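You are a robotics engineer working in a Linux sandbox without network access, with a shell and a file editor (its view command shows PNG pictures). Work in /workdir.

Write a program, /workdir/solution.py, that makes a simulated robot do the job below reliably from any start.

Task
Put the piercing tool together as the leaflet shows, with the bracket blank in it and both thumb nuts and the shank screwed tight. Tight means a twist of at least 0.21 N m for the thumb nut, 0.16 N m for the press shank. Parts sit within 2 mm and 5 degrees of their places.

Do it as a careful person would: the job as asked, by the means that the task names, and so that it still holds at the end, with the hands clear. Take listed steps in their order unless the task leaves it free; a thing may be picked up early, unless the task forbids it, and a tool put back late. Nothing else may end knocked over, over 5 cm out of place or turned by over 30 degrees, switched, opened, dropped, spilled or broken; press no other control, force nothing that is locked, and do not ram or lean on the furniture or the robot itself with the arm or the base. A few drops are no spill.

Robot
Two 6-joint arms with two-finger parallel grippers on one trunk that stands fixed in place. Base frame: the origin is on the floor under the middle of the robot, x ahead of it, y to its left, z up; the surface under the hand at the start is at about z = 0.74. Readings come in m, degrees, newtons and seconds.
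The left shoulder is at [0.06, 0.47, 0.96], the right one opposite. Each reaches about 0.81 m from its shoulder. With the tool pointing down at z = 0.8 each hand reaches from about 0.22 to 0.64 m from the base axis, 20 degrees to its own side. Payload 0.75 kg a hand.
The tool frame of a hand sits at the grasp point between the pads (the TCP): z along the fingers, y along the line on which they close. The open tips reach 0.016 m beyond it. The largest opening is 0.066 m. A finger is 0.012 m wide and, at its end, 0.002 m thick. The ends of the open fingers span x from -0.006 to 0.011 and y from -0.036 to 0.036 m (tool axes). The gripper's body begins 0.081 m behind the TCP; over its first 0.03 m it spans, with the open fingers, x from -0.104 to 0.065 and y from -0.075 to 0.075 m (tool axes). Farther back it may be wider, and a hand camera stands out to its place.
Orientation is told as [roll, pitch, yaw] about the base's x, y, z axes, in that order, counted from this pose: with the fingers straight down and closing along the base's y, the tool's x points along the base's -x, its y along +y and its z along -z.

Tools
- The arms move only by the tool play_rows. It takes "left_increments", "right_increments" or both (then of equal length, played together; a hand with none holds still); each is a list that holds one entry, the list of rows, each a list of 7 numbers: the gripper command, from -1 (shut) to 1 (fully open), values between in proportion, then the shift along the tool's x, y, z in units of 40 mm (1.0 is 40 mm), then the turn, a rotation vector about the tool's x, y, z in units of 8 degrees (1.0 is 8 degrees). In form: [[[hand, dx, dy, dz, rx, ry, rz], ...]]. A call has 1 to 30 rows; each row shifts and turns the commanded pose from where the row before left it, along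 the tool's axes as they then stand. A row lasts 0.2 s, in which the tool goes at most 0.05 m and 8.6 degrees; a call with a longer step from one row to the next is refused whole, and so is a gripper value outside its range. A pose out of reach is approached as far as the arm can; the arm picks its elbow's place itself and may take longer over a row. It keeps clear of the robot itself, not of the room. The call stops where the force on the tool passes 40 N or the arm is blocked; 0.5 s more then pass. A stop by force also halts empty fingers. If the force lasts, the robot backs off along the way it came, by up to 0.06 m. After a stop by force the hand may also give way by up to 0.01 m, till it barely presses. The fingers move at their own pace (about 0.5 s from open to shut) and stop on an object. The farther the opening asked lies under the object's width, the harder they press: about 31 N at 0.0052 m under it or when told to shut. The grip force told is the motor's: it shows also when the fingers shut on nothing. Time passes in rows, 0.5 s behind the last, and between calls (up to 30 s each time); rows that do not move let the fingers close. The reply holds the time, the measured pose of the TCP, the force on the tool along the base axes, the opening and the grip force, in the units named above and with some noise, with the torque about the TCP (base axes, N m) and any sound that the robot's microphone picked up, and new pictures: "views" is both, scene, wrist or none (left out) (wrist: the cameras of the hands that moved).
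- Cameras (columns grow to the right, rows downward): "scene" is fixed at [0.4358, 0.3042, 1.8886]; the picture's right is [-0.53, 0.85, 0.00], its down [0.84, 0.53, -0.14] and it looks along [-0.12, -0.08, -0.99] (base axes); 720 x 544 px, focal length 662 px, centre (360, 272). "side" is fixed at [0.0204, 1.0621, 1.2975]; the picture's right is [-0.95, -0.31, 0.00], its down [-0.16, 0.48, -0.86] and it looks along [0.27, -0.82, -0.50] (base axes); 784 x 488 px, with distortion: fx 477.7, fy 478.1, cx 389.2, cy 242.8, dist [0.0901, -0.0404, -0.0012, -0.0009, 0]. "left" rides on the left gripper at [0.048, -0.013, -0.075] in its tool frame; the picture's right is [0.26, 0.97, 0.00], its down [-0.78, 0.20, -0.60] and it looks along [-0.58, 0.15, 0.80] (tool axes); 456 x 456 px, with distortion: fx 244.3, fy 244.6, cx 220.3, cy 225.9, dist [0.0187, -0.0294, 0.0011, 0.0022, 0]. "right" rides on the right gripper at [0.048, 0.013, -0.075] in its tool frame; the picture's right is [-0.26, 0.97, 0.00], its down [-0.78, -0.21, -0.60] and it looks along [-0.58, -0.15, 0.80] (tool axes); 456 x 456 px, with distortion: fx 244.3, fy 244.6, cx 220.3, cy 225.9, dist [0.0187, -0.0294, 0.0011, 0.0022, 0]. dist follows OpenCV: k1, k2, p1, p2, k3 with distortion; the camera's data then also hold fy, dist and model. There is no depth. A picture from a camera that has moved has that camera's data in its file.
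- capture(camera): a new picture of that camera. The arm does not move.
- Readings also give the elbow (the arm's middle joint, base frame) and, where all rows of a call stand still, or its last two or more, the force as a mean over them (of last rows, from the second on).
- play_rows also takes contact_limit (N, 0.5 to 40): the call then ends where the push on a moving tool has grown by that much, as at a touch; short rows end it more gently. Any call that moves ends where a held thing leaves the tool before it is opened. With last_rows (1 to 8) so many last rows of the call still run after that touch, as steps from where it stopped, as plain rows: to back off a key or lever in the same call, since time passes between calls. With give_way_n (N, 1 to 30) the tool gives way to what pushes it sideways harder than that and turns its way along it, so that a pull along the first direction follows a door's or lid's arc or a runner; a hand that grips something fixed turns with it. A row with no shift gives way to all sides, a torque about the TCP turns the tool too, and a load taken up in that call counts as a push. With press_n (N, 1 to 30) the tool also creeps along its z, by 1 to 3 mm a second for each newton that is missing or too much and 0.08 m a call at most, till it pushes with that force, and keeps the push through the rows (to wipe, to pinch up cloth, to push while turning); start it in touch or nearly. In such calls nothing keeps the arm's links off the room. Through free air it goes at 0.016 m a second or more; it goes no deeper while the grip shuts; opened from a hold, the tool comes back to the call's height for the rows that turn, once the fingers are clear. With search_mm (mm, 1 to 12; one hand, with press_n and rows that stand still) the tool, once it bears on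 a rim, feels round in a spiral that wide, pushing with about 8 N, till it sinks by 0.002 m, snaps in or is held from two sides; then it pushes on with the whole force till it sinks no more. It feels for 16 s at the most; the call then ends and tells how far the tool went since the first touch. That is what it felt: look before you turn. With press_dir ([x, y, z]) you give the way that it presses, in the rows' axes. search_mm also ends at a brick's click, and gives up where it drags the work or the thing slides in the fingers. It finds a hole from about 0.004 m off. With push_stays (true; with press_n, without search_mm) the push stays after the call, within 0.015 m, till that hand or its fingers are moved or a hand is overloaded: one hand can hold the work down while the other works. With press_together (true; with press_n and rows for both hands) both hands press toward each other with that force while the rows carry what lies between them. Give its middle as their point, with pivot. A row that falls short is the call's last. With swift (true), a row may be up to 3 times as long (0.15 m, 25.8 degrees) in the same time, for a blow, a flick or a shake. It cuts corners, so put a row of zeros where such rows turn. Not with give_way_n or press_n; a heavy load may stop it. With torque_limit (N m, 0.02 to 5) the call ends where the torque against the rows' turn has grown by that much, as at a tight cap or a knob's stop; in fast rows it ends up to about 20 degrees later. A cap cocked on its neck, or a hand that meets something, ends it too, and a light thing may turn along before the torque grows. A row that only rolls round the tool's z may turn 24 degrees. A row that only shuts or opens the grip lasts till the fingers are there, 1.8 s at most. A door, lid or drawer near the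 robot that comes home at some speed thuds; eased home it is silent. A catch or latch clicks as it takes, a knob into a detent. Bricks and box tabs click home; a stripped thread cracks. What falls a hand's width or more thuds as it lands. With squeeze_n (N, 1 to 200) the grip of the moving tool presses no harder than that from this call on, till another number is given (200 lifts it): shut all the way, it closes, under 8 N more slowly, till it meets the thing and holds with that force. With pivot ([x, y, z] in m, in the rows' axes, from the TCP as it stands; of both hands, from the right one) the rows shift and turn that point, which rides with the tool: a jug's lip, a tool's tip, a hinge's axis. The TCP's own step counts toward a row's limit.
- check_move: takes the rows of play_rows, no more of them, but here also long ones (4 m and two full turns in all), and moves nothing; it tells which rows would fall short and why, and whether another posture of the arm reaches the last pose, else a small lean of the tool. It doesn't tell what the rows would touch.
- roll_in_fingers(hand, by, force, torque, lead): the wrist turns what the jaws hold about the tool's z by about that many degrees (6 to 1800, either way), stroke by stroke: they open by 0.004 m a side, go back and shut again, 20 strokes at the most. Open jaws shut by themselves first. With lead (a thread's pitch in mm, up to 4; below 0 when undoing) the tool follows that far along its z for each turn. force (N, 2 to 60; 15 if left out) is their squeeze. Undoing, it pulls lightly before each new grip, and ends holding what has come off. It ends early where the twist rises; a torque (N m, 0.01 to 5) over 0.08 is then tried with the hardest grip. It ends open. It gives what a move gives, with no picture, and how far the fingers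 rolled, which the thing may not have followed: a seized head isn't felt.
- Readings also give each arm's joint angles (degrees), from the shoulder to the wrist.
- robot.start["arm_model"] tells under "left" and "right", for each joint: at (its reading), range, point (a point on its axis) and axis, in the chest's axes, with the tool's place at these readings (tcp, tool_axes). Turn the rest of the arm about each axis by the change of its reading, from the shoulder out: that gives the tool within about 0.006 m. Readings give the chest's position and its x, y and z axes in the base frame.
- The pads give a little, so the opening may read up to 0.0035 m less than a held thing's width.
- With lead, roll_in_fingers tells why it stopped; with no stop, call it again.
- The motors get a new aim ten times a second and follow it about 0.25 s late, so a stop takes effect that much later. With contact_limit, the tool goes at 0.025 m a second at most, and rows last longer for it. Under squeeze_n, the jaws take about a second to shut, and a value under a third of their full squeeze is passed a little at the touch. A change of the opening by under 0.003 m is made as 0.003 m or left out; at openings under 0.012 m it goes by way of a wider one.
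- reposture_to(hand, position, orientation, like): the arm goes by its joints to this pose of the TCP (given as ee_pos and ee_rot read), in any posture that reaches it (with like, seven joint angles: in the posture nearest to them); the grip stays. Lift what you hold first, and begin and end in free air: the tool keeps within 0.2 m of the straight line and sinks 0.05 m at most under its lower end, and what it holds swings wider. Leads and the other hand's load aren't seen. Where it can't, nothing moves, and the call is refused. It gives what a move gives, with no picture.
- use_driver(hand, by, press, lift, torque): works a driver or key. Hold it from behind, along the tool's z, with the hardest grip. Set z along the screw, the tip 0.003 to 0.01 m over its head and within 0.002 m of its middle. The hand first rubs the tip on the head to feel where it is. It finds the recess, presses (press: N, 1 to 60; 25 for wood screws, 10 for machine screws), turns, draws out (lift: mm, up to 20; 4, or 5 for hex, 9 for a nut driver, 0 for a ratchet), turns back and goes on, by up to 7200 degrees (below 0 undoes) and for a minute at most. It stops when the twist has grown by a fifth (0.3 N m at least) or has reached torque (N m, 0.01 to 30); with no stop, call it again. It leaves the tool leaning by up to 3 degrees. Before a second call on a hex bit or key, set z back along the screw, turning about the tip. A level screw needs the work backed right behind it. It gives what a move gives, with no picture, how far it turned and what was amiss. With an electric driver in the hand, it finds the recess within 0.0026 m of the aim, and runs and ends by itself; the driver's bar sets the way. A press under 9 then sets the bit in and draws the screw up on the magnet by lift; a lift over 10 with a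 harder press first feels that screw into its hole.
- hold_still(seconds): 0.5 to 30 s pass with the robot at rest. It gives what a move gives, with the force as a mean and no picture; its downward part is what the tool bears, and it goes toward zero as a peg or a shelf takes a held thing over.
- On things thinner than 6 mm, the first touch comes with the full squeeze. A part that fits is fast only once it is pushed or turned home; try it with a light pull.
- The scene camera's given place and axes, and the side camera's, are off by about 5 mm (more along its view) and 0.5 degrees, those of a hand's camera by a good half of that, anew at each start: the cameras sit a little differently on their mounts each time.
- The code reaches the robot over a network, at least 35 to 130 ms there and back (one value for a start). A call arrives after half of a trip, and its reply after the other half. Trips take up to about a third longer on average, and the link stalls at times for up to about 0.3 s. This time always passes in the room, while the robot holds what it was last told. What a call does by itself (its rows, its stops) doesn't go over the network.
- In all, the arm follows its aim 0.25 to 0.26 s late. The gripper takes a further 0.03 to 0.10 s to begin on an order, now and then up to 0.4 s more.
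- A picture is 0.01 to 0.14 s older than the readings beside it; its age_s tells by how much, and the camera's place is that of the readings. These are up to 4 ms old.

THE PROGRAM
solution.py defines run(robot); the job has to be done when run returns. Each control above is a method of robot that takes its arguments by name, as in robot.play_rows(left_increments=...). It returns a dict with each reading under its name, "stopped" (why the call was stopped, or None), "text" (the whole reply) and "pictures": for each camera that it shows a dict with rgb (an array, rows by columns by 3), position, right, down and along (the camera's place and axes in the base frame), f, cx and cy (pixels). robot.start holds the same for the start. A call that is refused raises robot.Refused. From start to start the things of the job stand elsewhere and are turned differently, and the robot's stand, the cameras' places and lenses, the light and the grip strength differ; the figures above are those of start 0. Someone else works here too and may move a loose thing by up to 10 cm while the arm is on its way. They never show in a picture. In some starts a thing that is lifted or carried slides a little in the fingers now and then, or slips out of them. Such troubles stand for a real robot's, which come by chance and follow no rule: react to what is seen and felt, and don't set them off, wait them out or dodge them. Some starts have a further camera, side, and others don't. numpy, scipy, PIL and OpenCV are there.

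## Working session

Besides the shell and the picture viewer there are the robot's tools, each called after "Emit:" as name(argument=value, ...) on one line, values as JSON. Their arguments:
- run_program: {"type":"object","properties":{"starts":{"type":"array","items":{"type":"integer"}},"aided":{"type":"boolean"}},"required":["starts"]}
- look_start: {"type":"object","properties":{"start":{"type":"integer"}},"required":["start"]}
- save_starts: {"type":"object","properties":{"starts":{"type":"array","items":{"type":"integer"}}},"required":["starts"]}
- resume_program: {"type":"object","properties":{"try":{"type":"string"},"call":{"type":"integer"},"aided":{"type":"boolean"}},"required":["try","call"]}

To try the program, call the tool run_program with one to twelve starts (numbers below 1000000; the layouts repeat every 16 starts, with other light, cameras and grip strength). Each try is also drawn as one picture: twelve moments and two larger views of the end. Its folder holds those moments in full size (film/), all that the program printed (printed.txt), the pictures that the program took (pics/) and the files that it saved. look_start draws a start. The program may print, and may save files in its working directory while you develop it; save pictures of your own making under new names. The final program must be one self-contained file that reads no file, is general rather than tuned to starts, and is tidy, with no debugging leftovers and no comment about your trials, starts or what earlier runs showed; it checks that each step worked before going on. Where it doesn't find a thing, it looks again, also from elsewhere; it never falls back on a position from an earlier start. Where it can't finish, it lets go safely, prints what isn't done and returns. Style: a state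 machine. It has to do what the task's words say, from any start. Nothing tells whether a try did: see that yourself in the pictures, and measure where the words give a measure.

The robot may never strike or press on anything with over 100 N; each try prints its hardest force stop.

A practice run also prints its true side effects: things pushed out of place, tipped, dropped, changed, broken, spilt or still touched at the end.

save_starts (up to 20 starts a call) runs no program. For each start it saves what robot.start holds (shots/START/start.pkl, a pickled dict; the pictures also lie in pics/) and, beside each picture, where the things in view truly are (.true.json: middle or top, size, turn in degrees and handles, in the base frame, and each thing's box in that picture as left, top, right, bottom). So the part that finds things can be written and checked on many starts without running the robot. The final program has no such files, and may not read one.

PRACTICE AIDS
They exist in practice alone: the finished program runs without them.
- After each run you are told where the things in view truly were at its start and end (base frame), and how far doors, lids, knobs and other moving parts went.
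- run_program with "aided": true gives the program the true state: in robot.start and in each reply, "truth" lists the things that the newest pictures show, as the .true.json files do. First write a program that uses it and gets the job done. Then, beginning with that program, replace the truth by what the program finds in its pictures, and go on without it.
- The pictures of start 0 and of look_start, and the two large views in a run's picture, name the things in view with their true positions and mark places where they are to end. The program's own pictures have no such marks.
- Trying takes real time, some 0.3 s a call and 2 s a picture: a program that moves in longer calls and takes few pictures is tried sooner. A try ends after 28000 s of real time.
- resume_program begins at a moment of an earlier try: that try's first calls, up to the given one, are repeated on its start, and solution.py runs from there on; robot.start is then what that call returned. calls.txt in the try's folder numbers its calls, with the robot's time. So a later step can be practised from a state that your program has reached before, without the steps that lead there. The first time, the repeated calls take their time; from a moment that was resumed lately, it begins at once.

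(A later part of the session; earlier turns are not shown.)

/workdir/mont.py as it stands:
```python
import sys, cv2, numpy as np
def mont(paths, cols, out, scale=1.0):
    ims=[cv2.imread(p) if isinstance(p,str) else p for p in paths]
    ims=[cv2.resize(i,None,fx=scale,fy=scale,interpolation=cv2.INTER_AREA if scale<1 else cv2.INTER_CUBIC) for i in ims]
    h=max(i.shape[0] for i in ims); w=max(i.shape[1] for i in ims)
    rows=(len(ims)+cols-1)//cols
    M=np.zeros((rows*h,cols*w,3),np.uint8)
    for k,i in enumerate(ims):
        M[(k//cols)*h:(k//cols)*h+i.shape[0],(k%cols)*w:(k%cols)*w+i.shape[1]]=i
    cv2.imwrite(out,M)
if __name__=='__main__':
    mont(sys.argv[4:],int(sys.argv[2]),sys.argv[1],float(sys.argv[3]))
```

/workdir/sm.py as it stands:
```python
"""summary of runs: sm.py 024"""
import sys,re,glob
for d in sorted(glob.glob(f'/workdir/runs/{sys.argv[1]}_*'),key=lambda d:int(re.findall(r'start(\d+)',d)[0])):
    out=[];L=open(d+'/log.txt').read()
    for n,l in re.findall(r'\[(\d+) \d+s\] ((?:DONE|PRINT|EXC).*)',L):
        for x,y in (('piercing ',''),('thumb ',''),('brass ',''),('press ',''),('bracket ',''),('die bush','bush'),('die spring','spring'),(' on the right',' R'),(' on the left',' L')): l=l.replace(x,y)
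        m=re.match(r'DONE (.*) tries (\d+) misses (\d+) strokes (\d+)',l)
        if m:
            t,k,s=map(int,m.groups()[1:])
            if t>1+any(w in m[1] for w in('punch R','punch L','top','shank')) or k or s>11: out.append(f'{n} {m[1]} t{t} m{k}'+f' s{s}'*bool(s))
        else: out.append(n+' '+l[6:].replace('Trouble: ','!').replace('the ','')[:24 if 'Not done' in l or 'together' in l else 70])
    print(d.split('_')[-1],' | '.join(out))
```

```bash
cd /workdir && cat src/s70_moves.py src/s45_arm.py src/s47_hand.py
```

```text
# ------------------------------------------------------------------ moving a hand

class Trouble(Exception):
    """Something did not go as it should."""


class Route:
    """Finds a way for a hand and what it holds through free air: straight up, across and straight down."""
    ROOMY = 22 * MM

    def __init__(self, bench, hand):
        self.hand, self.obstacles = hand, bench.obstacles()
        self.points = hand_points(hand.side, hand.opening)[0]
        if hand.held:
            self.points = np.vstack([self.points, carry(hand.held.local, part_points(hand.held.kind.shape))])

    def gaps(self, tools):
        """How far the hand stays from the known things, and from the height of things that may have been moved."""
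        points = carry_all(tools, self.points)
        return np.minimum(self.obstacles.gaps(points), points[..., 2] - TABLE - 20 * MM).min(1)

    def _column(self, T, extra):
        """The joints from T straight up till there is room, and extra beyond that, as far as the arm reaches."""
        tools = np.array([raised(T, height) for height in np.arange(0, 0.3, 0.01)])
        joints = joints_for(self.hand.side, tools)
        within_reach = np.append(np.isfinite(strain(joints[1:])), False).argmin()
        roomy = np.append(self.gaps(tools) >= self.ROOMY, True).argmax()
        return joints[:min(within_reach, roomy + int(extra / 0.01)) + 1]

    def rise(self):
        """Takes the hand straight up till there is room."""
        column = self._column(self.hand.pose, 0)[1:]
        if len(column):
            self.hand.follow([q - self.hand.joint_errors(q) for q in column], 10 * MM)

    def _across(self, first, last, pull):
        """From first to last by way of postures that are drawn in towards the shoulder by that share."""
        drawn_in = [q + pull * np.array([0, -5 * DEG - q[1], 100 * DEG - q[2], -q[3], 80 * DEG - q[4], 0]) for q in (first, last)]
        corners = [first, *drawn_in, last]
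        return np.vstack([first] + [np.linspace(a, b, int(np.abs(b - a).max() / (2 * DEG)) + 2)[1:] for a, b in zip(corners, corners[1:])])

    def to(self, T):
        """The readings along the best way to the tool pose T."""
        hand, best = self.hand, (np.inf, None)
        utmost = np.clip(joints_for(hand.side, T), LOWEST_JOINTS - 2 * DEG, HIGHEST_JOINTS + 2 * DEG)
        if length(between(tool_at(hand.side, utmost), T)[:3]) > 3 * MM:
            raise Trouble("the " + hand.side + " hand cannot reach there")
        for extra in (0, 0.04, 0.1):
            up, down = self._column(hand.pose, extra), self._column(T, extra)[::-1]
            up[0] = hand.true_joints
            for pull in (0, 0.2, 0.5, 1):
                across = self._across(up[-1], down[0], pull)
                tools = np.array([tool_at(hand.side, q) for q in across])
                gaps, way = self.gaps(tools), np.linalg.norm(np.diff(tools[:, :3, 3], axis=0), axis=1)
                cost = 0.01 * (len(up) + len(down)) + (way + 0.002) @ (1 + 60 * np.clip(1 - gaps[1:] / self.ROOMY, 0, 1) ** 2)
                if cost < best[0] and gaps.min() >= min(11 * MM, gaps[0], gaps[-1]) - 3 * MM:
                    best = cost, np.vstack([up, across, down])
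        if best[1] is None:
            raise Trouble("no free way for the " + hand.side + " hand")
        return np.array([q - hand.joint_errors(q) for q in best[1][1:-1]] + [hand.reading_at(T)])


def travel(bench, hand, T):
    stopped = hand.follow(Route(bench, hand).to(T))
    if stopped:
        raise Trouble(stopped)


def glide(hand, T, pace=15 * MM):
    stopped = hand.follow(hand.line_to(T, hand.business_end), pace)
    if stopped:
        raise Trouble(stopped)


def miss(hand, T):
    """How far the hand's business end is from where it would be with the tool at T."""
    return carry(T, hand.business_end) - carry(hand.pose, hand.business_end)


def settle(hand, T, tolerance, slack=1.5 * MM, tries=5):
    """Goes to T again until the hand is within the tolerance sideways and within the slack of its height."""
    for _ in range(tries):
        off = miss(hand, T)
        if length(off[:2]) < tolerance and abs(off[2]) < slack and length(between(hand.pose, T)[3:]) < 1.5 * DEG:
            return True
        glide(hand, T)
    return False


def lower(hand, T, stride, push):
    """Goes down to T in strides, unless something holds the hand up with about that push; returns the way left."""
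    bias, lag = hand.bias, push * hand.softness()
    due = left = -miss(hand, T)[2]
    while left > 0.9 * MM and left - due < lag:
        due = max(due - stride, min(due - 1.5 * MM, 0), left - lag - stride / 2)
        glide(hand, raised(T, due), stride / 2.5)
        hand.bias, left = bias, -miss(hand, T)[2]
    return left


def comes_up(hand, pull):
    """Whether the hand rises with what it holds under about that pull."""
    bias, start = hand.bias, hand.pose
    for height in np.arange(2 * MM, pull * hand.softness() + 3.6 * MM, 1.5 * MM):
        glide(hand, raised(start, height))
        hand.bias = bias
        if hand.pose[2, 3] - start[2, 3] > 2.5 * MM:
            return True
    hand.relax()
    return False


def drag_nearer(bench, hand, limit):
    """Draws the held part along the table, by the freest way, to where its load on the shoulder is within the limit."""
    route, inward, rivals = Route(bench, hand), (SHOULDER[hand.side] - hand.pose[:3, 3]) * [1, 1, 0], []
    for turn in np.arange(-60, 61, 15) * DEG:
        way = rot_z(turn) @ inward / length(inward)
        tools = np.array([shifted(hand.pose, distance * way) for distance in np.arange(0, 0.15, 0.005)])
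        count = np.append(shoulder_load(joints_for(hand.side, tools[:-1]), hand.payload) < limit, True).argmax() + 1
        gap = route.obstacles.gaps(carry_all(tools[count // 3:count], route.points)).min()
        rivals.append((min(gap, 12 * MM) - count * 0.2 * MM, tools[count - 1]))
    hand.payload = 0.5 * hand.held.kind.weight
    glide(hand, max(rivals, key=lambda rival: rival[0])[1], 6 * MM)
    hand.hold(hand.held)


def room_to_turn(bench, hand, tool_at_angle, thing):
    """The angles between which the open hand may turn to and fro round the thing without touching anything."""
    tools = np.array([tool_at_angle(angle) for angle in np.arange(-34, 35) * 10 * DEG])
    q = joints_for(hand.side, tools)
    q = q - hand.joint_errors(q[34])
    free = (np.minimum(q - LOWEST_JOINTS, HIGHEST_JOINTS - q).min(1) > 3 * DEG) & (q[:, 2] > min(32 * DEG, q[34, 2] - 3 * DEG))
    free &= shoulder_load(q, 0) < max(LIFTING_LIMIT, shoulder_load(q[34], 0) + 0.1)
    points = hand_points(hand.side, thing.kind.grip.to_take)[0]
    free[free] = bench.obstacles(but=thing).gaps(carry_all(tools[free], points[points[:, 2] < 0])).min(1) > 6 * MM
    return -10 * DEG * np.append(free[33::-1], False).argmin(), 10 * DEG * np.append(free[35:], False).argmin()


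def likeliest_hole(misses):
    """Where to aim next, as a shift from the believed seat, when the part has met the rim at those shifts."""
    grid = np.arange(-3, 3.01, 0.25) * MM
    shifts = np.stack(np.meshgrid(grid, grid, [0]), -1).reshape(-1, 3)
    chance = (1 + (shifts ** 2).sum(1) / (1.2 * MM) ** 2) ** -2
    for missed in misses:
        chance *= 1 - 0.7 * np.exp(-((shifts - missed)[:, :2] ** 2).sum(1) / (0.8 * MM) ** 2)
    return shifts[chance.argmax()]


def park(bench, hand):
    end = 1 if hand.side == "left" else -1
    T = pose(rot_z(end * 90 * DEG) @ TOOL_DOWN, (0.06, end * 0.72, 1.04))
    if length(miss(hand, T)) > 40 * MM:
        travel(bench, hand, T)
    if not hand.aim_known:
        hand.reset_aim()


def viewpoint(bench, hand, point, distance, shunned, slant):
    """A tool pose, unlike the shunned ones, from which the camera sees the point past the fingers at about that slant."""
    mount = hand.camera.local
    sight = mount[:3, :3] @ [0, -0.37, 0.93]
    tools, costs = [], []
    for yaw in np.arange(0, 360, 15) * DEG:
        for pitch in np.array([-45, -30, -15, 0, 15, 30]) * DEG:
            R = rot_z(yaw) @ rot_y(pitch) @ TOOL_DOWN
            for stretch in (1, 1.25, 1.5):
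                tools.append(pose(R, point - R @ (mount[:3, 3] + stretch * distance * sight)))
                costs.append(3 * (stretch - 1) + 2 * (1 + 3 * slant) * (np.arccos(-(R @ sight)[2]) - slant) ** 2)
    tools = np.array(tools)
    costs = costs + posture_costs(hand.side, tools, 10 * MM)
    for other in shunned:
        costs += 4 * np.exp(2 * (np.einsum("nij,ij->n", tools[:, :3, :3], other[:3, :3]) - 3))
    possible = np.nonzero(np.isfinite(costs))[0]
    if len(possible):
        possible = possible[Route(bench, hand).gaps(tools[possible]) > 20 * MM]
    return tools[possible[costs[possible].argmin()]] if len(possible) else None


# ------------------------------------------------------------------ driving an arm

WIDEST = 66 * MM
ROW_SHIFT, ROW_TURN, ROWS_PER_CALL = 40 * MM, 8 * DEG, 30
SAG = np.array([0, 0.16, 0.14, 0.5, 0.5, 0]) * DEG  # for each N m of load
PLAY, PLAY_UNDER_LOAD = np.array([[0.27, 0.22, 0.2, 0, 0, 0], [0, 0.07, 0.09, 0, 0, 0]]) * DEG
LEARNING = np.array([0.7, 0.7, 0.7, 0.35, 0.35, 0.35])
MOST_BIAS = np.array([1, 1.2, 1.6, 2, 2, 2]) * DEG  # beyond that, something is in the way
UNMOVED = np.array([0.04, 0.04, 0.05, 0, 0, 0]) * DEG


class Arm:
    """Moves one arm, in the terms of its own readings, and makes up for the sag and the play of its joints.

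    A joint follows its aim only once that leads it by the joint's play. What the joints are off beyond that is
    learnt as bias. The commanded pose is kept count of, since rows only tell how it is to change.
    """

    def __init__(self, robot, side):
        self.robot, self.side = robot, side
        self.grip, self.payload = 1.0, 0.0
        self.bias, self.heading = np.zeros(6), np.zeros(6)
        self.note(robot.start)
        self.aim, self.aim_known = self.joints, False

    def note(self, reply):
        side = self.side
        mirror = -1 if side == "left" else 1
        q = np.radians(reply[side + "_joint angles"])[[0, 1, 3, 4, 5, 6]] * [mirror, 1, 1, mirror, 1, mirror]
        told = pose(Rotation.from_euler("xyz", reply[side + "_ee_rot"], degrees=True).as_matrix() @ TOOL_DOWN,
                    reply[side + "_ee_pos"])
        weights = np.array([8, 8, 8, 1, 1, 1])
        J = jacobian(side, q) * weights[:, None]
        self.joints = q + np.linalg.solve(J.T @ J + np.eye(6), J.T @ (weights * between(tool_at(side, q), told)))
        self.opening = reply[side + "_opening"]
        self.force = np.array(reply[side + "_contact_force"], float)
        self.reply = reply

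    def _aim_for(self, q, heading):
        load = gravity_load(self.side, q) - 1.3 * self.payload * jacobian(self.side, q)[2]
        return q - SAG * load - self.bias + heading * (PLAY + PLAY_UNDER_LOAD * np.abs(load))

    def softness(self):
        """How far the tool stays over its aim for each newton that holds it up."""
        return 1.3 * SAG @ jacobian(self.side, self.joints)[2] ** 2

    def guess_aim(self):
        """For after a call that has moved the commanded pose by itself."""
        self.aim, self.aim_known = self._aim_for(self.joints, 0), False

    def reset_aim(self):
        """Commands the present aim outright; for free air."""
        T = tool_at(self.side, self.aim)
        self.note(self.robot.reposture_to(
            hand=self.side, position=T[:3, 3].tolist(), like=self.reply[self.side + "_joint angles"],
            orientation=Rotation.from_matrix(T[:3, :3] @ TOOL_DOWN).as_euler("xyz", degrees=True).tolist()))
        self.bias, self.aim_known = np.zeros(6), True

    def _timed(self, path, pace):
        """One point of path for each row: at most pace apart, and closer at both ends."""
        path = np.vstack([self.joints, path])
        poses = [tool_at(self.side, q) for q in path]
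        steps = np.array([between(A, B) for A, B in zip(poses, poses[1:])])
        spans = np.max([np.linalg.norm(steps[:, :3], axis=1), np.linalg.norm(steps[:, 3:], axis=1) * pace / (7.5 * DEG),
                        np.abs(np.diff(path, axis=0)).max(1) * pace / (9 * DEG)], 0)
        along = np.concatenate([[0], np.cumsum(spans + 1e-9)])
        for count in range(1, 400):
            sizes = np.minimum(np.minimum(np.arange(count) + 1, count - np.arange(count)) * 12 * MM, pace)
            if sizes.sum() >= along[-1]:
                break
        marks = np.cumsum(sizes) * along[-1] / sizes.sum()
        return np.stack([np.interp(marks, along, joint) for joint in path.T], 1)

    def _rows_along(self, path):
        """For each row: the row, the aim that it leads to and the joints that are then due."""
        rows, last, due, self.heading = [], self.aim, self.joints, np.zeros(6)
        for q in path:
            moves = np.abs(q - due) >= UNMOVED
            self.heading = np.where(moves, np.sign(q - due), self.heading)
            due = np.where(moves, q, due)
            aim = self._aim_for(due, self.heading)
            step = between(tool_at(self.side, last), tool_at(self.side, aim))
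            count = int(max(length(step[:3]) / (1.2 * ROW_SHIFT), length(step[3:]) / (1.05 * ROW_TURN))) + 1
            aims = np.linspace(last, aim, count + 1)
            for start, end in zip(aims, aims[1:]):
                A = tool_at(self.side, start)
                step = between(A, tool_at(self.side, end))
                row = np.concatenate([[self.grip], step[:3] @ A[:3, :3] / ROW_SHIFT, step[3:] @ A[:3, :3] / ROW_TURN])
                rows.append((row.tolist(), end, due))
            last = aim
        return rows

    def play(self, rows, **options):
        self.note(self.robot.play_rows(**{self.side + "_increments": [rows]}, **options))
        return self.reply["stopped"]

    def follow(self, path, pace=36 * MM, **options):
        """Passes along the joints of path; returns why it was stopped, or None."""
        plan = self._rows_along(self._timed(path, pace))
        for first in range(0, len(plan), ROWS_PER_CALL):
            rows, aims, dues = zip(*plan[first:first + ROWS_PER_CALL])
            stopped = self.play(list(rows), **options)
            if stopped or "out of reach" in self.reply["text"] or np.abs(self.joints - dues[-1]).max() > 8 * DEG:
                self.guess_aim()
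                return stopped or "the " + self.side + " arm fell short"
            self.aim = aims[-1]
        self.bias = np.clip(self.bias + LEARNING * (self.joints - dues[-1]), -MOST_BIAS, MOST_BIAS)
        return None

    def relax(self):
        """Aims at where the arm is, so that no joint presses on."""
        self.follow([self.joints])

    def roll(self, angle):
        """Turns the last joint alone; returns why it was stopped, or None."""
        count = int(abs(angle) / (21 * DEG)) + 1
        stopped = self.play([[self.grip, 0.0, 0.0, 0.0, 0.0, 0.0, angle / count / ROW_TURN]] * count)
        self.aim = self.aim + [0, 0, 0, 0, 0, angle]
        if stopped:
            self.guess_aim()
        return stopped

    @property
    def twist(self):
        """The torque (N m) with which the wrist turns clockwise, as seen along the fingers."""
        return -tool_at(self.side, self.joints)[:3, 2] @ self.reply[self.side + "_ft_torque"]

    def grips(self, width):
        return -4.5 * MM < self.opening - width < 2.5 * MM

    def set_opening(self, opening, **options):
        self.grip = float(np.clip(2 * opening / WIDEST - 1, -1, 1))
        self.rest(**options)

    def rest(self, rows=1, **options):
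        return self.play([[self.grip] + [0.0] * 6] * rows, **options)

    def capture(self):
        """A picture from the hand's camera, taken once the arm has come to rest."""
        for _ in range(4):
            before = tool_at(self.side, self.joints)
            self.rest(views="wrist")
            if length(between(before, tool_at(self.side, self.joints))[:3]) < 1.5 * MM:
                break
        return Picture(self.reply["pictures"][self.side])


# ------------------------------------------------------------------ where a hand truly is

JOINT_ERRORS = np.array([0.8, 1.2, 2.0, 2.0, 3.0, 2.5]) * DEG
JOINT_GIVE = np.array([0.0, 0.1, 0.15, 0.5, 0.5, 0.0]) * DEG  # for each N m
DRIFT, DRIFT_RANGE = spread_of(0.8, 0.25), 0.08


class Hand(Arm):
    """An arm with its errors: an offset and some give in each joint, and a drift that changes along the way."""
    size = 18

    def __init__(self, robot, side, belief):
        self.belief, self.errors = belief, np.zeros(18)
        self.read_pose = None
        belief.add(self, linalg.block_diag(np.diag(JOINT_ERRORS ** 2), np.diag(JOINT_GIVE ** 2), DRIFT))
        super().__init__(robot, side)
        mount = inverse(self.read_pose) @ Picture(robot.start["pictures"][side]).told_pose
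        self.camera = Frame(self, mount, spread_of(2.5, 0.3))
        self.held = None

    def note(self, reply):
        super().note(reply)
        before, self.read_pose = self.read_pose, tool_at(self.side, self.joints)
        if before is not None:
            step = between(before, self.read_pose)
            self.forget_drift(length(step[:3]) + 0.1 * length(step[3:]))

    def forget_drift(self, way):
        kept = np.concatenate([np.ones(12), np.full(6, np.exp(-way / DRIFT_RANGE))])
        self.belief.redefine(self, kept[:, None] * self.belief.rows_of(self),
                             linalg.block_diag(np.zeros((12, 12)), (1 - kept[-1] ** 2) * DRIFT))
        self.correct((kept - 1) * self.errors)

    def correct(self, step):
        self.errors = self.errors + step
        self.__dict__.pop("pose", None)

    def joint_errors(self, q):
        return self.errors[:6] + self.errors[6:12] * gravity_load(self.side, q)

    @property
    def true_joints(self):
        return self.joints + self.joint_errors(self.joints)

    def pose(self):
        return nudged(tool_at(self.side, self.true_joints), self.errors[12:])

    def rows(self):
        J = jacobian(self.side, self.true_joints)
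        return np.hstack([J, J * gravity_load(self.side, self.joints), np.eye(6)]) @ self.belief.rows_of(self)

    @property
    def business_end(self):
        """The point of the tool's frame that meets things first: the foot of what it holds, or the fingertips."""
        return self.held.local[:3, 3] if self.held else np.array([PAD_MIDDLE, 0, TIPS])

    def hold(self, thing):
        self.held, self.payload = thing, thing.kind.weight if thing else 0.0

    def reading_at(self, T):
        """The joints' readings at which the tool truly is at T."""
        q = joints_for(self.side, nudged(T, -self.errors[12:]))
        return q - self.joint_errors(q)

    def line_to(self, T, point):
        """The readings along the straight way of the tool to T, where the point of its frame has to be right."""
        step = between(self.pose, T)
        if length(step[:3]) < 14 * MM and length(step[3:]) < 4 * DEG:
            return [self._short_step(step, point)]
        count = int(length(step[:3]) / (8 * MM) + length(step[3:]) / (3 * DEG)) + 1
        return [self.reading_at(nudged(self.pose, step * (k + 1) / count)) for k in range(count)]

    def _short_step(self, step, point):
        """Leaves a big joint at rest, above all one that would have to turn back, where a slight lean makes up for it."""
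        scale = lever(self.pose[:3, :3] @ point) / np.array([[0.2 * MM] * 2 + [0.9 * MM] + [0.5 * DEG] * 2 + [0.2 * DEG]]).T
        J, wanted, rivals = scale @ jacobian(self.side, self.true_joints), scale @ step, []
        for used in np.ndindex(2, 2, 2):
            used = np.array(used + (1, 1, 1))
            change = used * np.linalg.solve((J * used).T @ (J * used) + np.eye(6) / (20 * DEG) ** 2, (J * used).T @ wanted)
            cost = length(J @ change - wanted) ** 2 + 0.4 * used.sum() + 1.5 * (change * self.heading < 0)[:3].sum()
            rivals.append((cost, self.joints + change))
        return min(rivals, key=lambda rival: rival[0])[1]
```

```bash
cd /workdir && cat dev.py lg.py; ls runs/024 | head -20; ls runs/024/*3 2>/dev/null | head; python sm.py 024 | cut -c1-700
```

```text
"""development wrapper: logs, overlays, checkpoints"""
import sys,os,pickle,time,traceback,io,glob
sys.path.insert(0,'/workdir')
import core
from core import *
np.set_printoptions(precision=1,suppress=True,linewidth=200)
U=np.array([1e3]*3+[1/DEG]*3)
class G: calls=0; t=0; log=None; views=[]; n=0; job=None; truth=None; rec=[]
def log(*a):
    s=' '.join(str(x) for x in a)
    if G.log: G.log.write(f'[{G.calls} {G.t:.0f}s] {s}\n');G.log.flush()
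    else: print(s)
class Proxy:
    def __init__(s,r): s._r=r;s.start=r.start;s.Refused=r.Refused
    def __getattr__(s,n):
        f=getattr(s._r,n)
        def g(**k):
            G.calls+=1;o=f(**k);G.t=o.get('t',G.t)
            ex=[l for l in o['text'].split('\n') if not l.startswith(('t:','left_','right_','chest','left joints','right joints')) and l.strip()]
            ex=[l for l in ex if 'as much as was asked' not in l]
            if ex and n!='capture': log('   reply',n,ex)
            if o.get('truth'): G.truth=o['truth']
            return o
        return g
CONST={}
def consts():
    for k in core.KINDS:
        CONST['k'+k.name]=k
        for i,g in enumerate(k.grips+[k.ends]):
            if g: CONST[f'g{k.name}{i}']=g
        for i,r in enumerate(k.rests): CONST[f'r{k.name}{i}']=r
    for i,s in enumerate(core.STEPS): CONST[f's{i}']=s
consts();IDS={id(v):k for k,v in CONST.items()}
class Pk(pickle.Pickler):
    def persistent_id(s,o):
        if isinstance(o,Proxy) or getattr(o,'is_robot',0) is True: return 'robot'
        if isinstance(o,dict) and 'text' in o and 'stopped' in o: return 'reply'
        if isinstance(o,np.ndarray) and o.shape==MAP_SIZE and o.dtype==bool: return ('m',np.packbits(o).tobytes())
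        return IDS.get(id(o))
def save(o,f):
    import zlib;b=io.BytesIO();Pk(b).dump(o);open(f,'wb').write(zlib.compress(b.getvalue(),1))
def load(f,robot=None):
    import zlib
    class Un(pickle.Unpickler):
        def persistent_load(s,p):
            if isinstance(p,tuple): return np.unpackbits(np.frombuffer(p[1],np.uint8))[:MAP_SIZE[0]*MAP_SIZE[1]].reshape(MAP_SIZE)>0
            return robot if p=='robot' else getattr(robot,'start',None) if p=='reply' else CONST[p]
    return Un(io.BytesIO(zlib.decompress(open(f,'rb').read()))).load()
def wrap(owner,name):
    def deco(g):
        f=getattr(owner,name);setattr(owner,name,lambda *a,**k:g(f,*a,**k))
    return deco
@wrap(Picture,'__init__')
def _(f,p,d):
    f(p,d);p.data={k:v for k,v in d.items() if k!='rgb'}
@wrap(View,'__init__')
def _(f,v,*a):
    f(v,*a);v.id=G.calls;v.marks=[];flush();G.views=[v]
    if G.log and G.job: save((G.job,v.hand.side if v.hand else 'scene',v.picture.data,cv2.imencode('.png',v.picture.rgb.astype(np.uint8))[1]),f'w/v{v.id}.pk')
def overlay(v):
    a=cv2.resize(v.picture.rgb[:,:,::-1].astype(np.uint8),None,fx=2,fy=2,interpolation=cv2.INTER_CUBIC)
    a=cv2.LUT(a,(255*(np.arange(256)/255)**.75).astype(np.uint8))
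    for o in v.marks:
        for p,fd in zip(o.pixels,o.found):
            x,y=np.round(2*p+.5).astype(int)
            if 0<=x<a.shape[1]-1 and 0<=y<a.shape[0]-1: a[y:y+2,x:x+2]=(0,255,0) if fd>.4 else (0,0,255)
    cv2.putText(a,str(v.id),(8,30),0,1,(0,255,255),2);return a
def flush():
    for v in G.views:
        if G.log: cv2.imwrite(f'w/o{v.id}.jpg',overlay(v),[cv2.IMWRITE_JPEG_QUALITY,92])
    G.views=[]
@wrap(View,'fit')
def _(f,v,thing,*a,**k):
    o=f(v,thing,*a,**k);v.last=o;return o
@wrap(View,'observe')
def _(f,v,thing,*a,**k):
    E=thing.seen_from(v.camera)[0];r=f(v,thing,*a,**k);o=v.last
    if o:
        v.marks.append(o);R=(v.hand.pose[:3,:3].T if isinstance(thing.parent,Hand) else np.eye(3))@v.camera.pose[:3,:3]
        log(f'   see{v.id} {thing.kind.name} {r} {o.share:.2f} n{o.spans.sum():.0f} d{length(o.deviation):.1f}'+' JUMP'*bool(o.jumped),axes_change(R)@between(E,o.pose)*U)
    return r
def tname(t):
    x,y,a=t.place;return f"{t.kind.name.replace('piercing ','').replace('brass ','').replace('thumb ','').replace('wooden ','').replace('bracket ','').replace('press ','')}{'/'*t.kind.rests.index(t.rest)}({x*1e3:.0f},{y*1e3:.0f}"+(f",{a/DEG:.0f})" if t.rest.period else ")")
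@wrap(Bench,'survey')
def _(f,b,v,*a,**k):
    old=list(b.things);t0=time.process_time();r=f(b,v,*a,**k)
    log(f'   survey{v.id} {time.process_time()-t0:.1f}s +',' '.join(tname(t) for t in b.things if t not in old),'-',' '.join(tname(t) for t in old if t not in b.things));return r
@wrap(Planner,'_cheapest_leg')
def _(f,p,*a,**k):
    l=f(p,*a,**k)
    log(f'   plan {tname(p.thing)}',l and f"{l.hand.side} {'' if l.grip is p.kind.grip else 'OTHER '}{'SKEW '*bool(l.skew)}lean {np.arctan2(-l.grasp[0,2],-l.grasp[2,2])/DEG:.0f} cost {l.cost:.1f} stop {l.stop and (p.kind.rests.index(l.stop[0]),np.array(l.stop[1])*[1e3,1e3,1/DEG])}");return l
@wrap(Arm,'follow')
def _(f,h,path,*a,**k):
    q0=h.joints;r=f(h,path,*a,**k);T=tool_at(h.side,path[-1]);d=length(T[:3,3]-tool_at(h.side,q0)[:3,3])
    G.rec.append(dict(call=G.calls,side=h.side,q0=q0,goal=path[-1],q=h.joints,aim=h.aim,bias=h.bias.copy(),heading=h.heading,k=k,a=a,r=r,f=h.force))
    log(f'   move {h.side[0]} {d*1e3:.1f} off',between(T,h.read_pose)*U,'F',h.force,'b',h.bias/DEG,*k.values(),r[:18] if r else '');return r
@wrap(Arm,'set_opening')
def _(f,h,o,**k):
    r=f(h,o,**k);log(f'   grip {h.side[0]} {o*1e3:.1f} -> {h.opening*1e3:.1f}',h.reply[h.side+'_grasp_force'],k or '');return r
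@wrap(Job,'swing_to')
def _(f,j,a):
    a0=j.angle;r=f(j,a);h=j.leg.hand;e=h.pose[:3,:3].T@miss(h,j.tool_on_screw(a))*1e3
    log(f'   roll {(a-a0)/DEG:.0f} -> {a/DEG:.0f} tw {h.twist:.2f} o {h.opening*1e3:.1f}',e,r or '');return r
@wrap(Arm,'rest')
def _(f,h,rows=1,**k):
    r=f(h,rows,**k)
    if rows==3: log(f'   mean {h.twist:.2f}')
    return r
@wrap(Job,'begin_step')
def _(f,j):
    t=getattr(j,'placed',None)
    if t and j.steps is not None:
        s=STEPS[len(STEPS)-len(j.steps)-1];S=j.bench.fitted(s.host).pose@s.seat
        log(f'DONE {s.name} tries {j.tries} misses {len(j.misses)} strokes {j.strokes}',between(S,t.pose)[:3]*1e3,f'tilt {tilt_of(t.pose)/DEG:.1f}')
    f(j)
@wrap(Job,'watch_held')
def _(f,j,v):
    r=f(j,v);t=v.hand.held
    if G.truth:
        T=G.truth['things'] if isinstance(G.truth,dict) else G.truth
        c=[x for x in T if x['name']==t.kind.name and length(t.middle-x['centre'])<.04]
        ref=[(x,o) for x in T for o in j.bench.things if o.parent is j.bench.first(BASE) and o.kind in(PUNCH_PLATE,TOP_PLATE) and x['name']==o.kind.name]
        if c: log('   truth tilt',c[0]['tilt'],f'mine {tilt_of(t.pose)/DEG:.1f} err',(t.middle-c[0]['centre'])*1e3,*[('ref',(o.middle-x['centre'])*1e3) for x,o in ref[:1]])
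    return r
@wrap(Bench,'note_touch')
def _(f,b,t,h,g):
    log(f'   touch {t.kind.name} {g*1e3:.1f}');f(b,t,h,g)
def _print(*a):
    log('PRINT',*a);print(f'[{G.calls}]',' '.join(map(str,a))[:110])
core.print=_print
def go(robot,resume=None,until=None,first=None,hook=None):
    os.makedirs('w',exist_ok=True);G.log=open('log.txt','w');R=Proxy(robot)
    if resume:
        job,name,G.calls=load(resume,R);name=first or name
        for k,v in dict(ready=True,early_carries=0,giving_up=False,searches=0,strokes=0,pulls=0,stiff_strokes=0,angle=0,failures=[],misses=[],placed=None).items(): job.__dict__.setdefault(k,v)
        for h in job.bench.hands:
            if h.side+'_joint angles' in robot.start: h.note(robot.start)
    else: job,name=Job(R),'take_stock'
    G.job=job;state=getattr(job,name)
    if hook: hook(job)
    try:
        while state:
            name=state.__name__;save((job,name,G.calls),f'w/c{G.calls}_{name}.pk')
            log('STATE',name,job.steps[0].name if job.steps else '',f'cpu {time.process_time():.0f}')
            if until and until(job,name): break
            state=job.advance(state) if hasattr(job,'advance') else state()
    except Exception as e:
        log('EXC',traceback.format_exc());print('EXC',repr(e)[:200],traceback.format_exc().split('\n')[-4].strip()[:90])
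    finally:
        flush();pickle.dump(G.rec,open('rec.pkl','wb'))
        print('end',name,job.steps[0].name if job.steps else 'ALL',f'calls {G.calls} t {G.t:.0f} cpu {time.process_time():.0f}')

class FakeRobot:
    is_robot=True;start=None
def view_at(run,n):
    """the job and the view as they were at picture n of a run"""
    job,side,d,png=load(f'/workdir/runs/{run}/w/v{n}.pk',FakeRobot());b=job.bench;d['rgb']=cv2.imdecode(png,1)
    return job,View(b,b.scene_camera if side=='scene' else b.hands[SIDES.index(side)].camera,Picture(d))
import sys,re
# lg.py run from to [drop-regex]
a,b=int(sys.argv[2]),int(sys.argv[3]);drop=sys.argv[4] if len(sys.argv)>4 else 'zzzz'
for l in open(f'/workdir/runs/{sys.argv[1]}/log.txt'):
    m=re.match(r'\[(\d+) (\d+)s\] +(.*)',l)
    if m and a<=int(m[1])<=b and not re.search(drop,l):
        s=re.sub(r' b \[.*?\]','',m[3]);s=re.sub(r'\[ +','[',re.sub(r' +',' ',s));s=re.sub(r'see\d+','see',s);s=re.sub(r' cpu \d+','',s)
        for x,y in (('piercing ',''),('thumb ',''),('brass ',''),('press ',''),('bracket ',''),('True ',''),(' on the right',' R'),(' on the left',' L'),('STATE ','*')): s=s.replace(x,y)
        print(m[1],s[:170])
start2 351 !stopped in row 21 (left hand): force on tool passed its limit at 41 N | 354 !stopped in row 4 (left hand): force on tool passed its limit at 46 N  | 357 !stopped in row 4 (left hand): force on tool passed its limit at 52 N  | 360 !stopped in row 4 (left hand): force on tool passed its limit at 43 N  | 363 !stopped in row 4 (left hand): force on tool passed its limit at 49 N  | 366 !stopped in row 8 (left hand): arm was blocked; commanded pose is now  | 418 !stopped in row 15 (left hand): force on tool passed its limit at 40 N | 421 !stopped in row 5 (left hand): force on tool passed its limit at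 53 N  | 424 !stopped in row 4 (left hand): force on tool passed its limit at 40 N  | 
start3 222 !bush R does not go in | 402 !bush R does not go in | 427 !bush cannot be brought to its seat as it is held | 451 !bush cannot be brought to its seat as it is held | 477 !bush cannot be brought to its seat as it is held | 643 !bush R does not go in | 812 !bush R does not go in | 825 Not done: bush R, bush L
start5 268 !bush R does not go in | 498 !bush R does not go in | 694 bush R t5 m10 | 877 spacer L t1 m1 | 951 spring R t1 m1 | 1518 nut R t2 m2 s9 | 1751 nut L t2 m0 s9 | 2022 shank t3 m0 s9 | 2023 The tool is together, wi
start6 222 !bush R does not go in | 271 bush R t3 m0 | 442 !bush L does not go in | 471 !bush cannot be brought to its seat as it is held | 515 bush L t6 m0 | 556 blank t2 m0 | 1184 !stopped in row 5 (right hand): held thing left tool; commanded pose i | 1203 !stopped in row 18 (right hand): held thing left tool; commanded pose  | 1455 nut L t6 m0 s9 | 1715 shank t3 m0 s8 | 1716 The tool is together, wi
start7 262 !bush R does not go in | 320 bush R t3 m1 | 508 Not done: blank, spacer 
start8 102 !bush cannot be brought to its seat as it is held | 260 !bush is not seen in fingers | 423 bush R t6 m8 | 446 !bush has turned in fingers | 495 bush L t3 m0 | 873 !punch cannot be brought to its seat as it is held | 926 punch L t4 m0 | 1455 nut L t2 m1 s9 | 1698 shank t3 m0 s9 | 1699 The tool is together, wi
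start9 231 !bush R does not go in | 331 bush R t3 m3 | 1159 nut R t1 m0 s26 | 1389 nut L t2 m0 s9 | 1697 shank t7 m0 s9 | 1698 The tool is together, wi
start10 41 !left arm fell short | 49 !left arm fell short | 57 !left arm fell short | 65 !left arm fell short | 73 !left arm fell short | 81 !left arm fell short | 89 !left arm fell short | 94 Not done: die plate, bus
start11 129 bush R t1 m1 | 173 !bush has turned in fingers | 202 !bush cannot be brought to its seat as it is held | 243 bush L t5 m0 | 397 Not done: blank, spacer 
start12 99 !bush cannot be brought to its seat as it is held | 102 !left arm fell short | 105 !left arm fell short | 108 !left arm fell short | 111 !left arm fell short | 114 !left arm fell short | 117 !left arm fell short | 120 !left arm fell short | 123 !left arm fell short | 126 !left arm fell short | 129 !left arm fell short | 132 !left arm fell short | 135 !left arm fell short | 138 !stopped in row 7 (left hand): held thing left tool; commanded pose is | 145 Not done: bush R, bush L
start13 230 !bush R does not go in | 259 !bush cannot be brought to its seat as it is held | 302 bush R t5 m0 | 320 !bush has turned in fingers | 352 !bush cannot be brought to its seat as it is held | 379 !bush cannot be brought to its seat as it is held | 438 bush L t7 m1 | 573 Not done: blank, spacer 
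start14 105 die plate t1 m1 | 222 bush L t1 m3 | 377 Not done: blank, spacer ls: cannot access 'runs/024': No such file or directory
```

```bash
cd /workdir && ls runs | tail -16; python lg.py 024_start3 70 130 'survey|plan'
```

```text
023_start5
023_start6
023_start7
023_start8
024_start10
024_start11
024_start12
024_start13
024_start14
024_start2
024_start3
024_start5
024_start6
024_start7
024_start8
024_start9
70 *pick die bush R
71 grip l 66.0 -> 65.7 0.1 
72 move l 578.5 off [0.9 1.2 -0.3 0.3 0.2 -0.1] F [0.4 0.3 0. ] 
73 see base 0.72 n445 d3.1 [-3.3 -0.4 1. 0.1 0.1 0.1]
73 see die bush 0.88 n177 d2.5 [1.2 -3.1 -1.7 -0.1 -0.4 0. ]
73 see die spring 0.83 n281 d1.4 [0.2 -2.2 0.1 0.3 -0.5 -0. ]
73 see spacer 0.94 n192 d1.7 [0.5 -2.5 0.6 -0.2 0.4 -0. ]
74 grip l 25.0 -> 25.3 0.1 
75 move l 24.9 off [0.3 0.3 -0. 0.1 -0. 0. ] F [0.1 -0.3 1.6] 
76 move l 7.6 off [-0.7 0.9 -1.4 0.3 0.2 0.1] F [-2.6 0.9 1.3] 
77 move l 7.7 off [0. 0.7 -0.7 0.2 -0. 0.3] F [-0.2 -0.3 1.6] 
78 move l 2.9 off [-0.1 0.6 -0.4 0.2 0. 0.3] F [-1.5 0.7 1. ] 
79 see die bush 0.82 n245 d1.2 [0.4 0.1 -0.6 0.1 -0.4 0. ]
80 grip l 0.0 -> 14.4 32.8 
80 *lift die bush R
81 move l 16.1 off [-0.1 -0.2 -1.1 -0. 0.1 -0.2] F [-0.2 -0.3 -2.3] 
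82 see die bush 0.83 n149 d1.1 [-0.3 0.3 0.3 0.6 -0.2 0. ]
82 *bring die bush R
83 move l 224.2 off [-0.1 0.9 1. 0.1 0.1 0.1] F [1.4 -0.2 1.3] 
83 *line_up die bush R
84 see base 0.87 n2009 d1.2 [1.1 0.1 0.2 0. -0.1 0.1]
84 see die plate 0.72 n923 d1.2 [0.1 0. -0.1 0.2 -0.1 0.1]
84 see die bush 0.83 n149 d0.5 [-0.2 0.1 0.3 -0.1 0.5 -0. ]
85 move l 4.8 off [-0.2 -0.5 -0.5 -0.1 0. 0. ] F [-1. 1.5 1.7] 
86 move l 0.8 off [1. -0.2 0.9 -0. -0.2 -0.1] F [-1.8 2.3 -0.8] 
87 move l 1.4 off [0.7 -0.6 1.1 -0.2 -0.2 -0.1] F [-0.7 0.2 1.5] 
88 move l 1.4 off [-0.7 0.6 -1.4 0.2 0.2 -0.1] F [-2.3 3.5 1.1] 
89 move l 1.7 off [0. -0.5 1.5 0.1 0.1 -0.1] F [-3.7 3.8 -0.6] 
89 *insert die bush R
90 move l 3.0 off [0. 0.2 -0.6 -0. 0. 0.1] F [-1.6 2.8 0.4] 
91 move l 2.4 off [-1. -0.3 -0.5 0.1 0.1 0.1] F [2.2 -2. -0.2] 
92 move l 2.7 off [-0.6 -0.2 2.4 -0.1 0.1 0.1] F [-2.5 2.2 7.4] 
93 move l 4.0 off [-0.2 -0.2 3.7 -0.1 -0. 0. ] F [-2. 1.9 7.7] 
94 move l 5.3 off [-0.1 -0.2 5.3 -0.1 0. 0. ] F [-2.8 4.2 9.7] 
95 move l 6.8 off [-0.1 -0.2 6.8 -0.1 -0. 0. ] F [-4. 5.6 11. ] 
96 see die bush 0.75 n113 d0.6 [-0.3 0.1 0.9 0.1 0.7 -0. ]
96 *back_off die bush R
96 touch die bush -1.9
97 move l 7.5 off [-1.1 0.3 -3. 0.1 0.4 -0. ] F [2.6 -1.8 -2.4] 
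97 *line_up die bush R
98 see base 0.83 n2172 d1.8 [0.1 0.1 1. 0. 0. -0. ]
98 see die plate 0.75 n884 d1.4 [0.1 0.1 0.2 0.1 -0.1 0.2]
98 see die bush 0.78 n145 d0.8 [-0.3 0.2 0.8 -0.3 0.4 -0. ]
99 move l 1.7 off [0.2 -1. 0.2 -0.3 -0. 0.2] F [1.9 -2.2 -1. ] 
100 move l 1.0 off [-0.4 -0.4 -0. -0.1 0.1 0.2] F [0.8 -0.1 -0.8] 
101 move l 0.5 off [-0.3 -0.4 0.1 -0.1 0.1 0.2] F [1.5 -0.9 -0.8] 
102 move l 0.5 off [-0.3 -0.4 0. -0.1 0.1 0.2] F [0.5 -1.2 0.1] 
103 move l 0.5 off [0.4 0.9 0.2 0.2 -0.1 -0. ] F [-0.7 0.3 -0.5] 
103 *insert die bush R
104 move l 3.2 off [0.8 -0.1 2.1 -0. -0.3 0.1] F [-0.2 0.2 1.3] 
105 move l 5.2 off [0.6 -0.4 2.8 -0.1 -0.2 0.2] F [-0.2 1.3 1.7] 
106 move l 4.9 off [0.5 -1. 2.9 -0.3 -0.2 0.2] F [-1.6 1.7 4.1] 
107 move l 4.5 off [0.6 -0.9 4.4 -0.3 -0.2 0.2] F [0.6 0.8 7.1] 
108 move l 6.0 off [0.6 -0.9 5.8 -0.3 -0.2 0.2] F [-4. 3.8 7.7] 
109 see die bush 0.72 n113 d0.4 [-0.1 0.1 0.6 0.1 0.6 -0. ]
109 *back_off die bush R
109 touch die bush -1.8
110 move l 7.3 off [-0.1 0.7 -1.5 0.3 0.1 -0.1] F [1.2 -0.8 -2.9] 
110 *line_up die bush R
111 see base 0.82 n2151 d1.3 [0.3 -0.2 0.5 -0. -0.1 0. ]
111 see die plate 0.73 n1021 d0.8 [0. 0. 0.2 0. -0.1 0. ]
111 see die bush 0.80 n143 d0.7 [-0.3 0.1 0.6 -0.4 0.1 -0. ]
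112 move l 1.0 off [-0.3 0.8 -0.5 0.2 0. 0.1] F [3.6 -2.8 -0.5] 
113 move l 0.8 off [-0.5 0.8 0.2 0.3 0.2 0. ] F [-2.6 2. -0.9] 
114 move l 1.0 off [-0.5 0.8 0.1 0.2 0.2 0. ] F [-2.6 2.4 -0.5] 
115 move l 0.9 off [-0.1 0.9 0.2 0.2 0.1 0.1] F [-1.9 2.9 -0.6] 
116 move l 1.0 off [0.8 -1.5 0.3 -0.4 -0.2 -0.1] F [2.3 -1.6 -0.6] 
116 *insert die bush R
117 move l 3.4 off [-0.2 -0.9 0.7 -0.2 -0.2 -0.2] F [-1.8 1.6 0.7] 
118 move l 3.8 off [0.7 -1.9 2.1 -0.5 -0.2 -0.2] F [0.3 -0.6 1.2] 
119 move l 5.1 off [0.8 -1.7 3.2 -0.5 -0.3 -0.2] F [-0.4 0.4 4.1] 
120 move l 5.1 off [2.2 -2.7 4.8 -0.8 -0.7 -0.2] F [1.1 0.5 5.7] 
121 move l 7.1 off [3. -2.9 6.3 -0.9 -0.9 -0.2] F [-2.6 2.3 5.7] 
122 see die bush 0.65 n113 d0.3 [-0.6 -0. 0.3 0. -1.3 0. ]
122 *back_off die bush R
122 touch die bush -1.1
123 move l 6.6 off [1.1 -0.7 0.3 -0.2 -0.4 -0.1] F [1.9 -3.1 -2.8] 
123 *line_up die bush R
124 see base 0.85 n2123 d1.4 [0. 0.4 0.7 0. 0.1 0. ]
124 see die plate 0.64 n1387 d1.3 [0. 0.2 0.1 0.1 -0.1 -0.1]
124 see die bush 0.79 n151 d0.3 [-0.1 0.1 0.4 -0.1 0.3 -0. ]
125 move l 6.1 off [0.1 -0.1 -0. -0. -0.1 -0.3] F [3. -2.1 -0.5] 
126 see base 0.81 n2136 d0.7 [0.3 -0.1 0.1 -0. -0.1 -0. ]
126 see die plate 0.73 n917 d0.5 [0.1 -0.1 0.1 -0. -0. 0. ]
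126 see die bush 0.75 n142 d0.9 [-0.6 0.2 1.3 -0.2 0.2 -0. ]
127 move l 0.4 off [-0.6 0.6 -0. 0.2 0.2 -0.1] F [0. 0.2 -1.1] 
128 move l 1.1 off [0.6 -0.8 1.2 -0.3 -0.3 -0.1] F [-4.4 4.1 0.4] 
129 move l 1.6 off [-0.1 0.4 -1.1 0.2 0. -0.1] F [-2.8 2.3 1.1] 
129 *insert die bush R
130 move l 3.1 off [-0.3 -0.1 1.8 -0. 0.1 -0. ] F [-3.4 2.6 2.7] 
```

```bash
cd /workdir && cat m.py; python m.py 3 0.55 runs/024_start3/w/o84.jpg runs/024_start3/w/o96.jpg runs/024_start3/w/o109.jpg runs/024_start3/w/o122.jpg runs/024_start3/w/o82.jpg runs/024_start3/w/o126.jpg
```

```text
import sys,cv2,os
from mont import mont
# m.py cols scale item[:x0,y0,x1,y1] ...
if os.path.exists('v/a.png'): os.remove('v/a.png')
I=[]
for a in sys.argv[3:]:
    p,_,b=a.partition(':');i=cv2.imread(p if '.' in p else f'v/e{p}.png')
    if b: x0,y0,x1,y1=map(int,b.split(','));i=i[y0:y1,x0:x1]
    I.append(i)
mont(I,int(sys.argv[1]),'v/a.png',float(sys.argv[2]))
```

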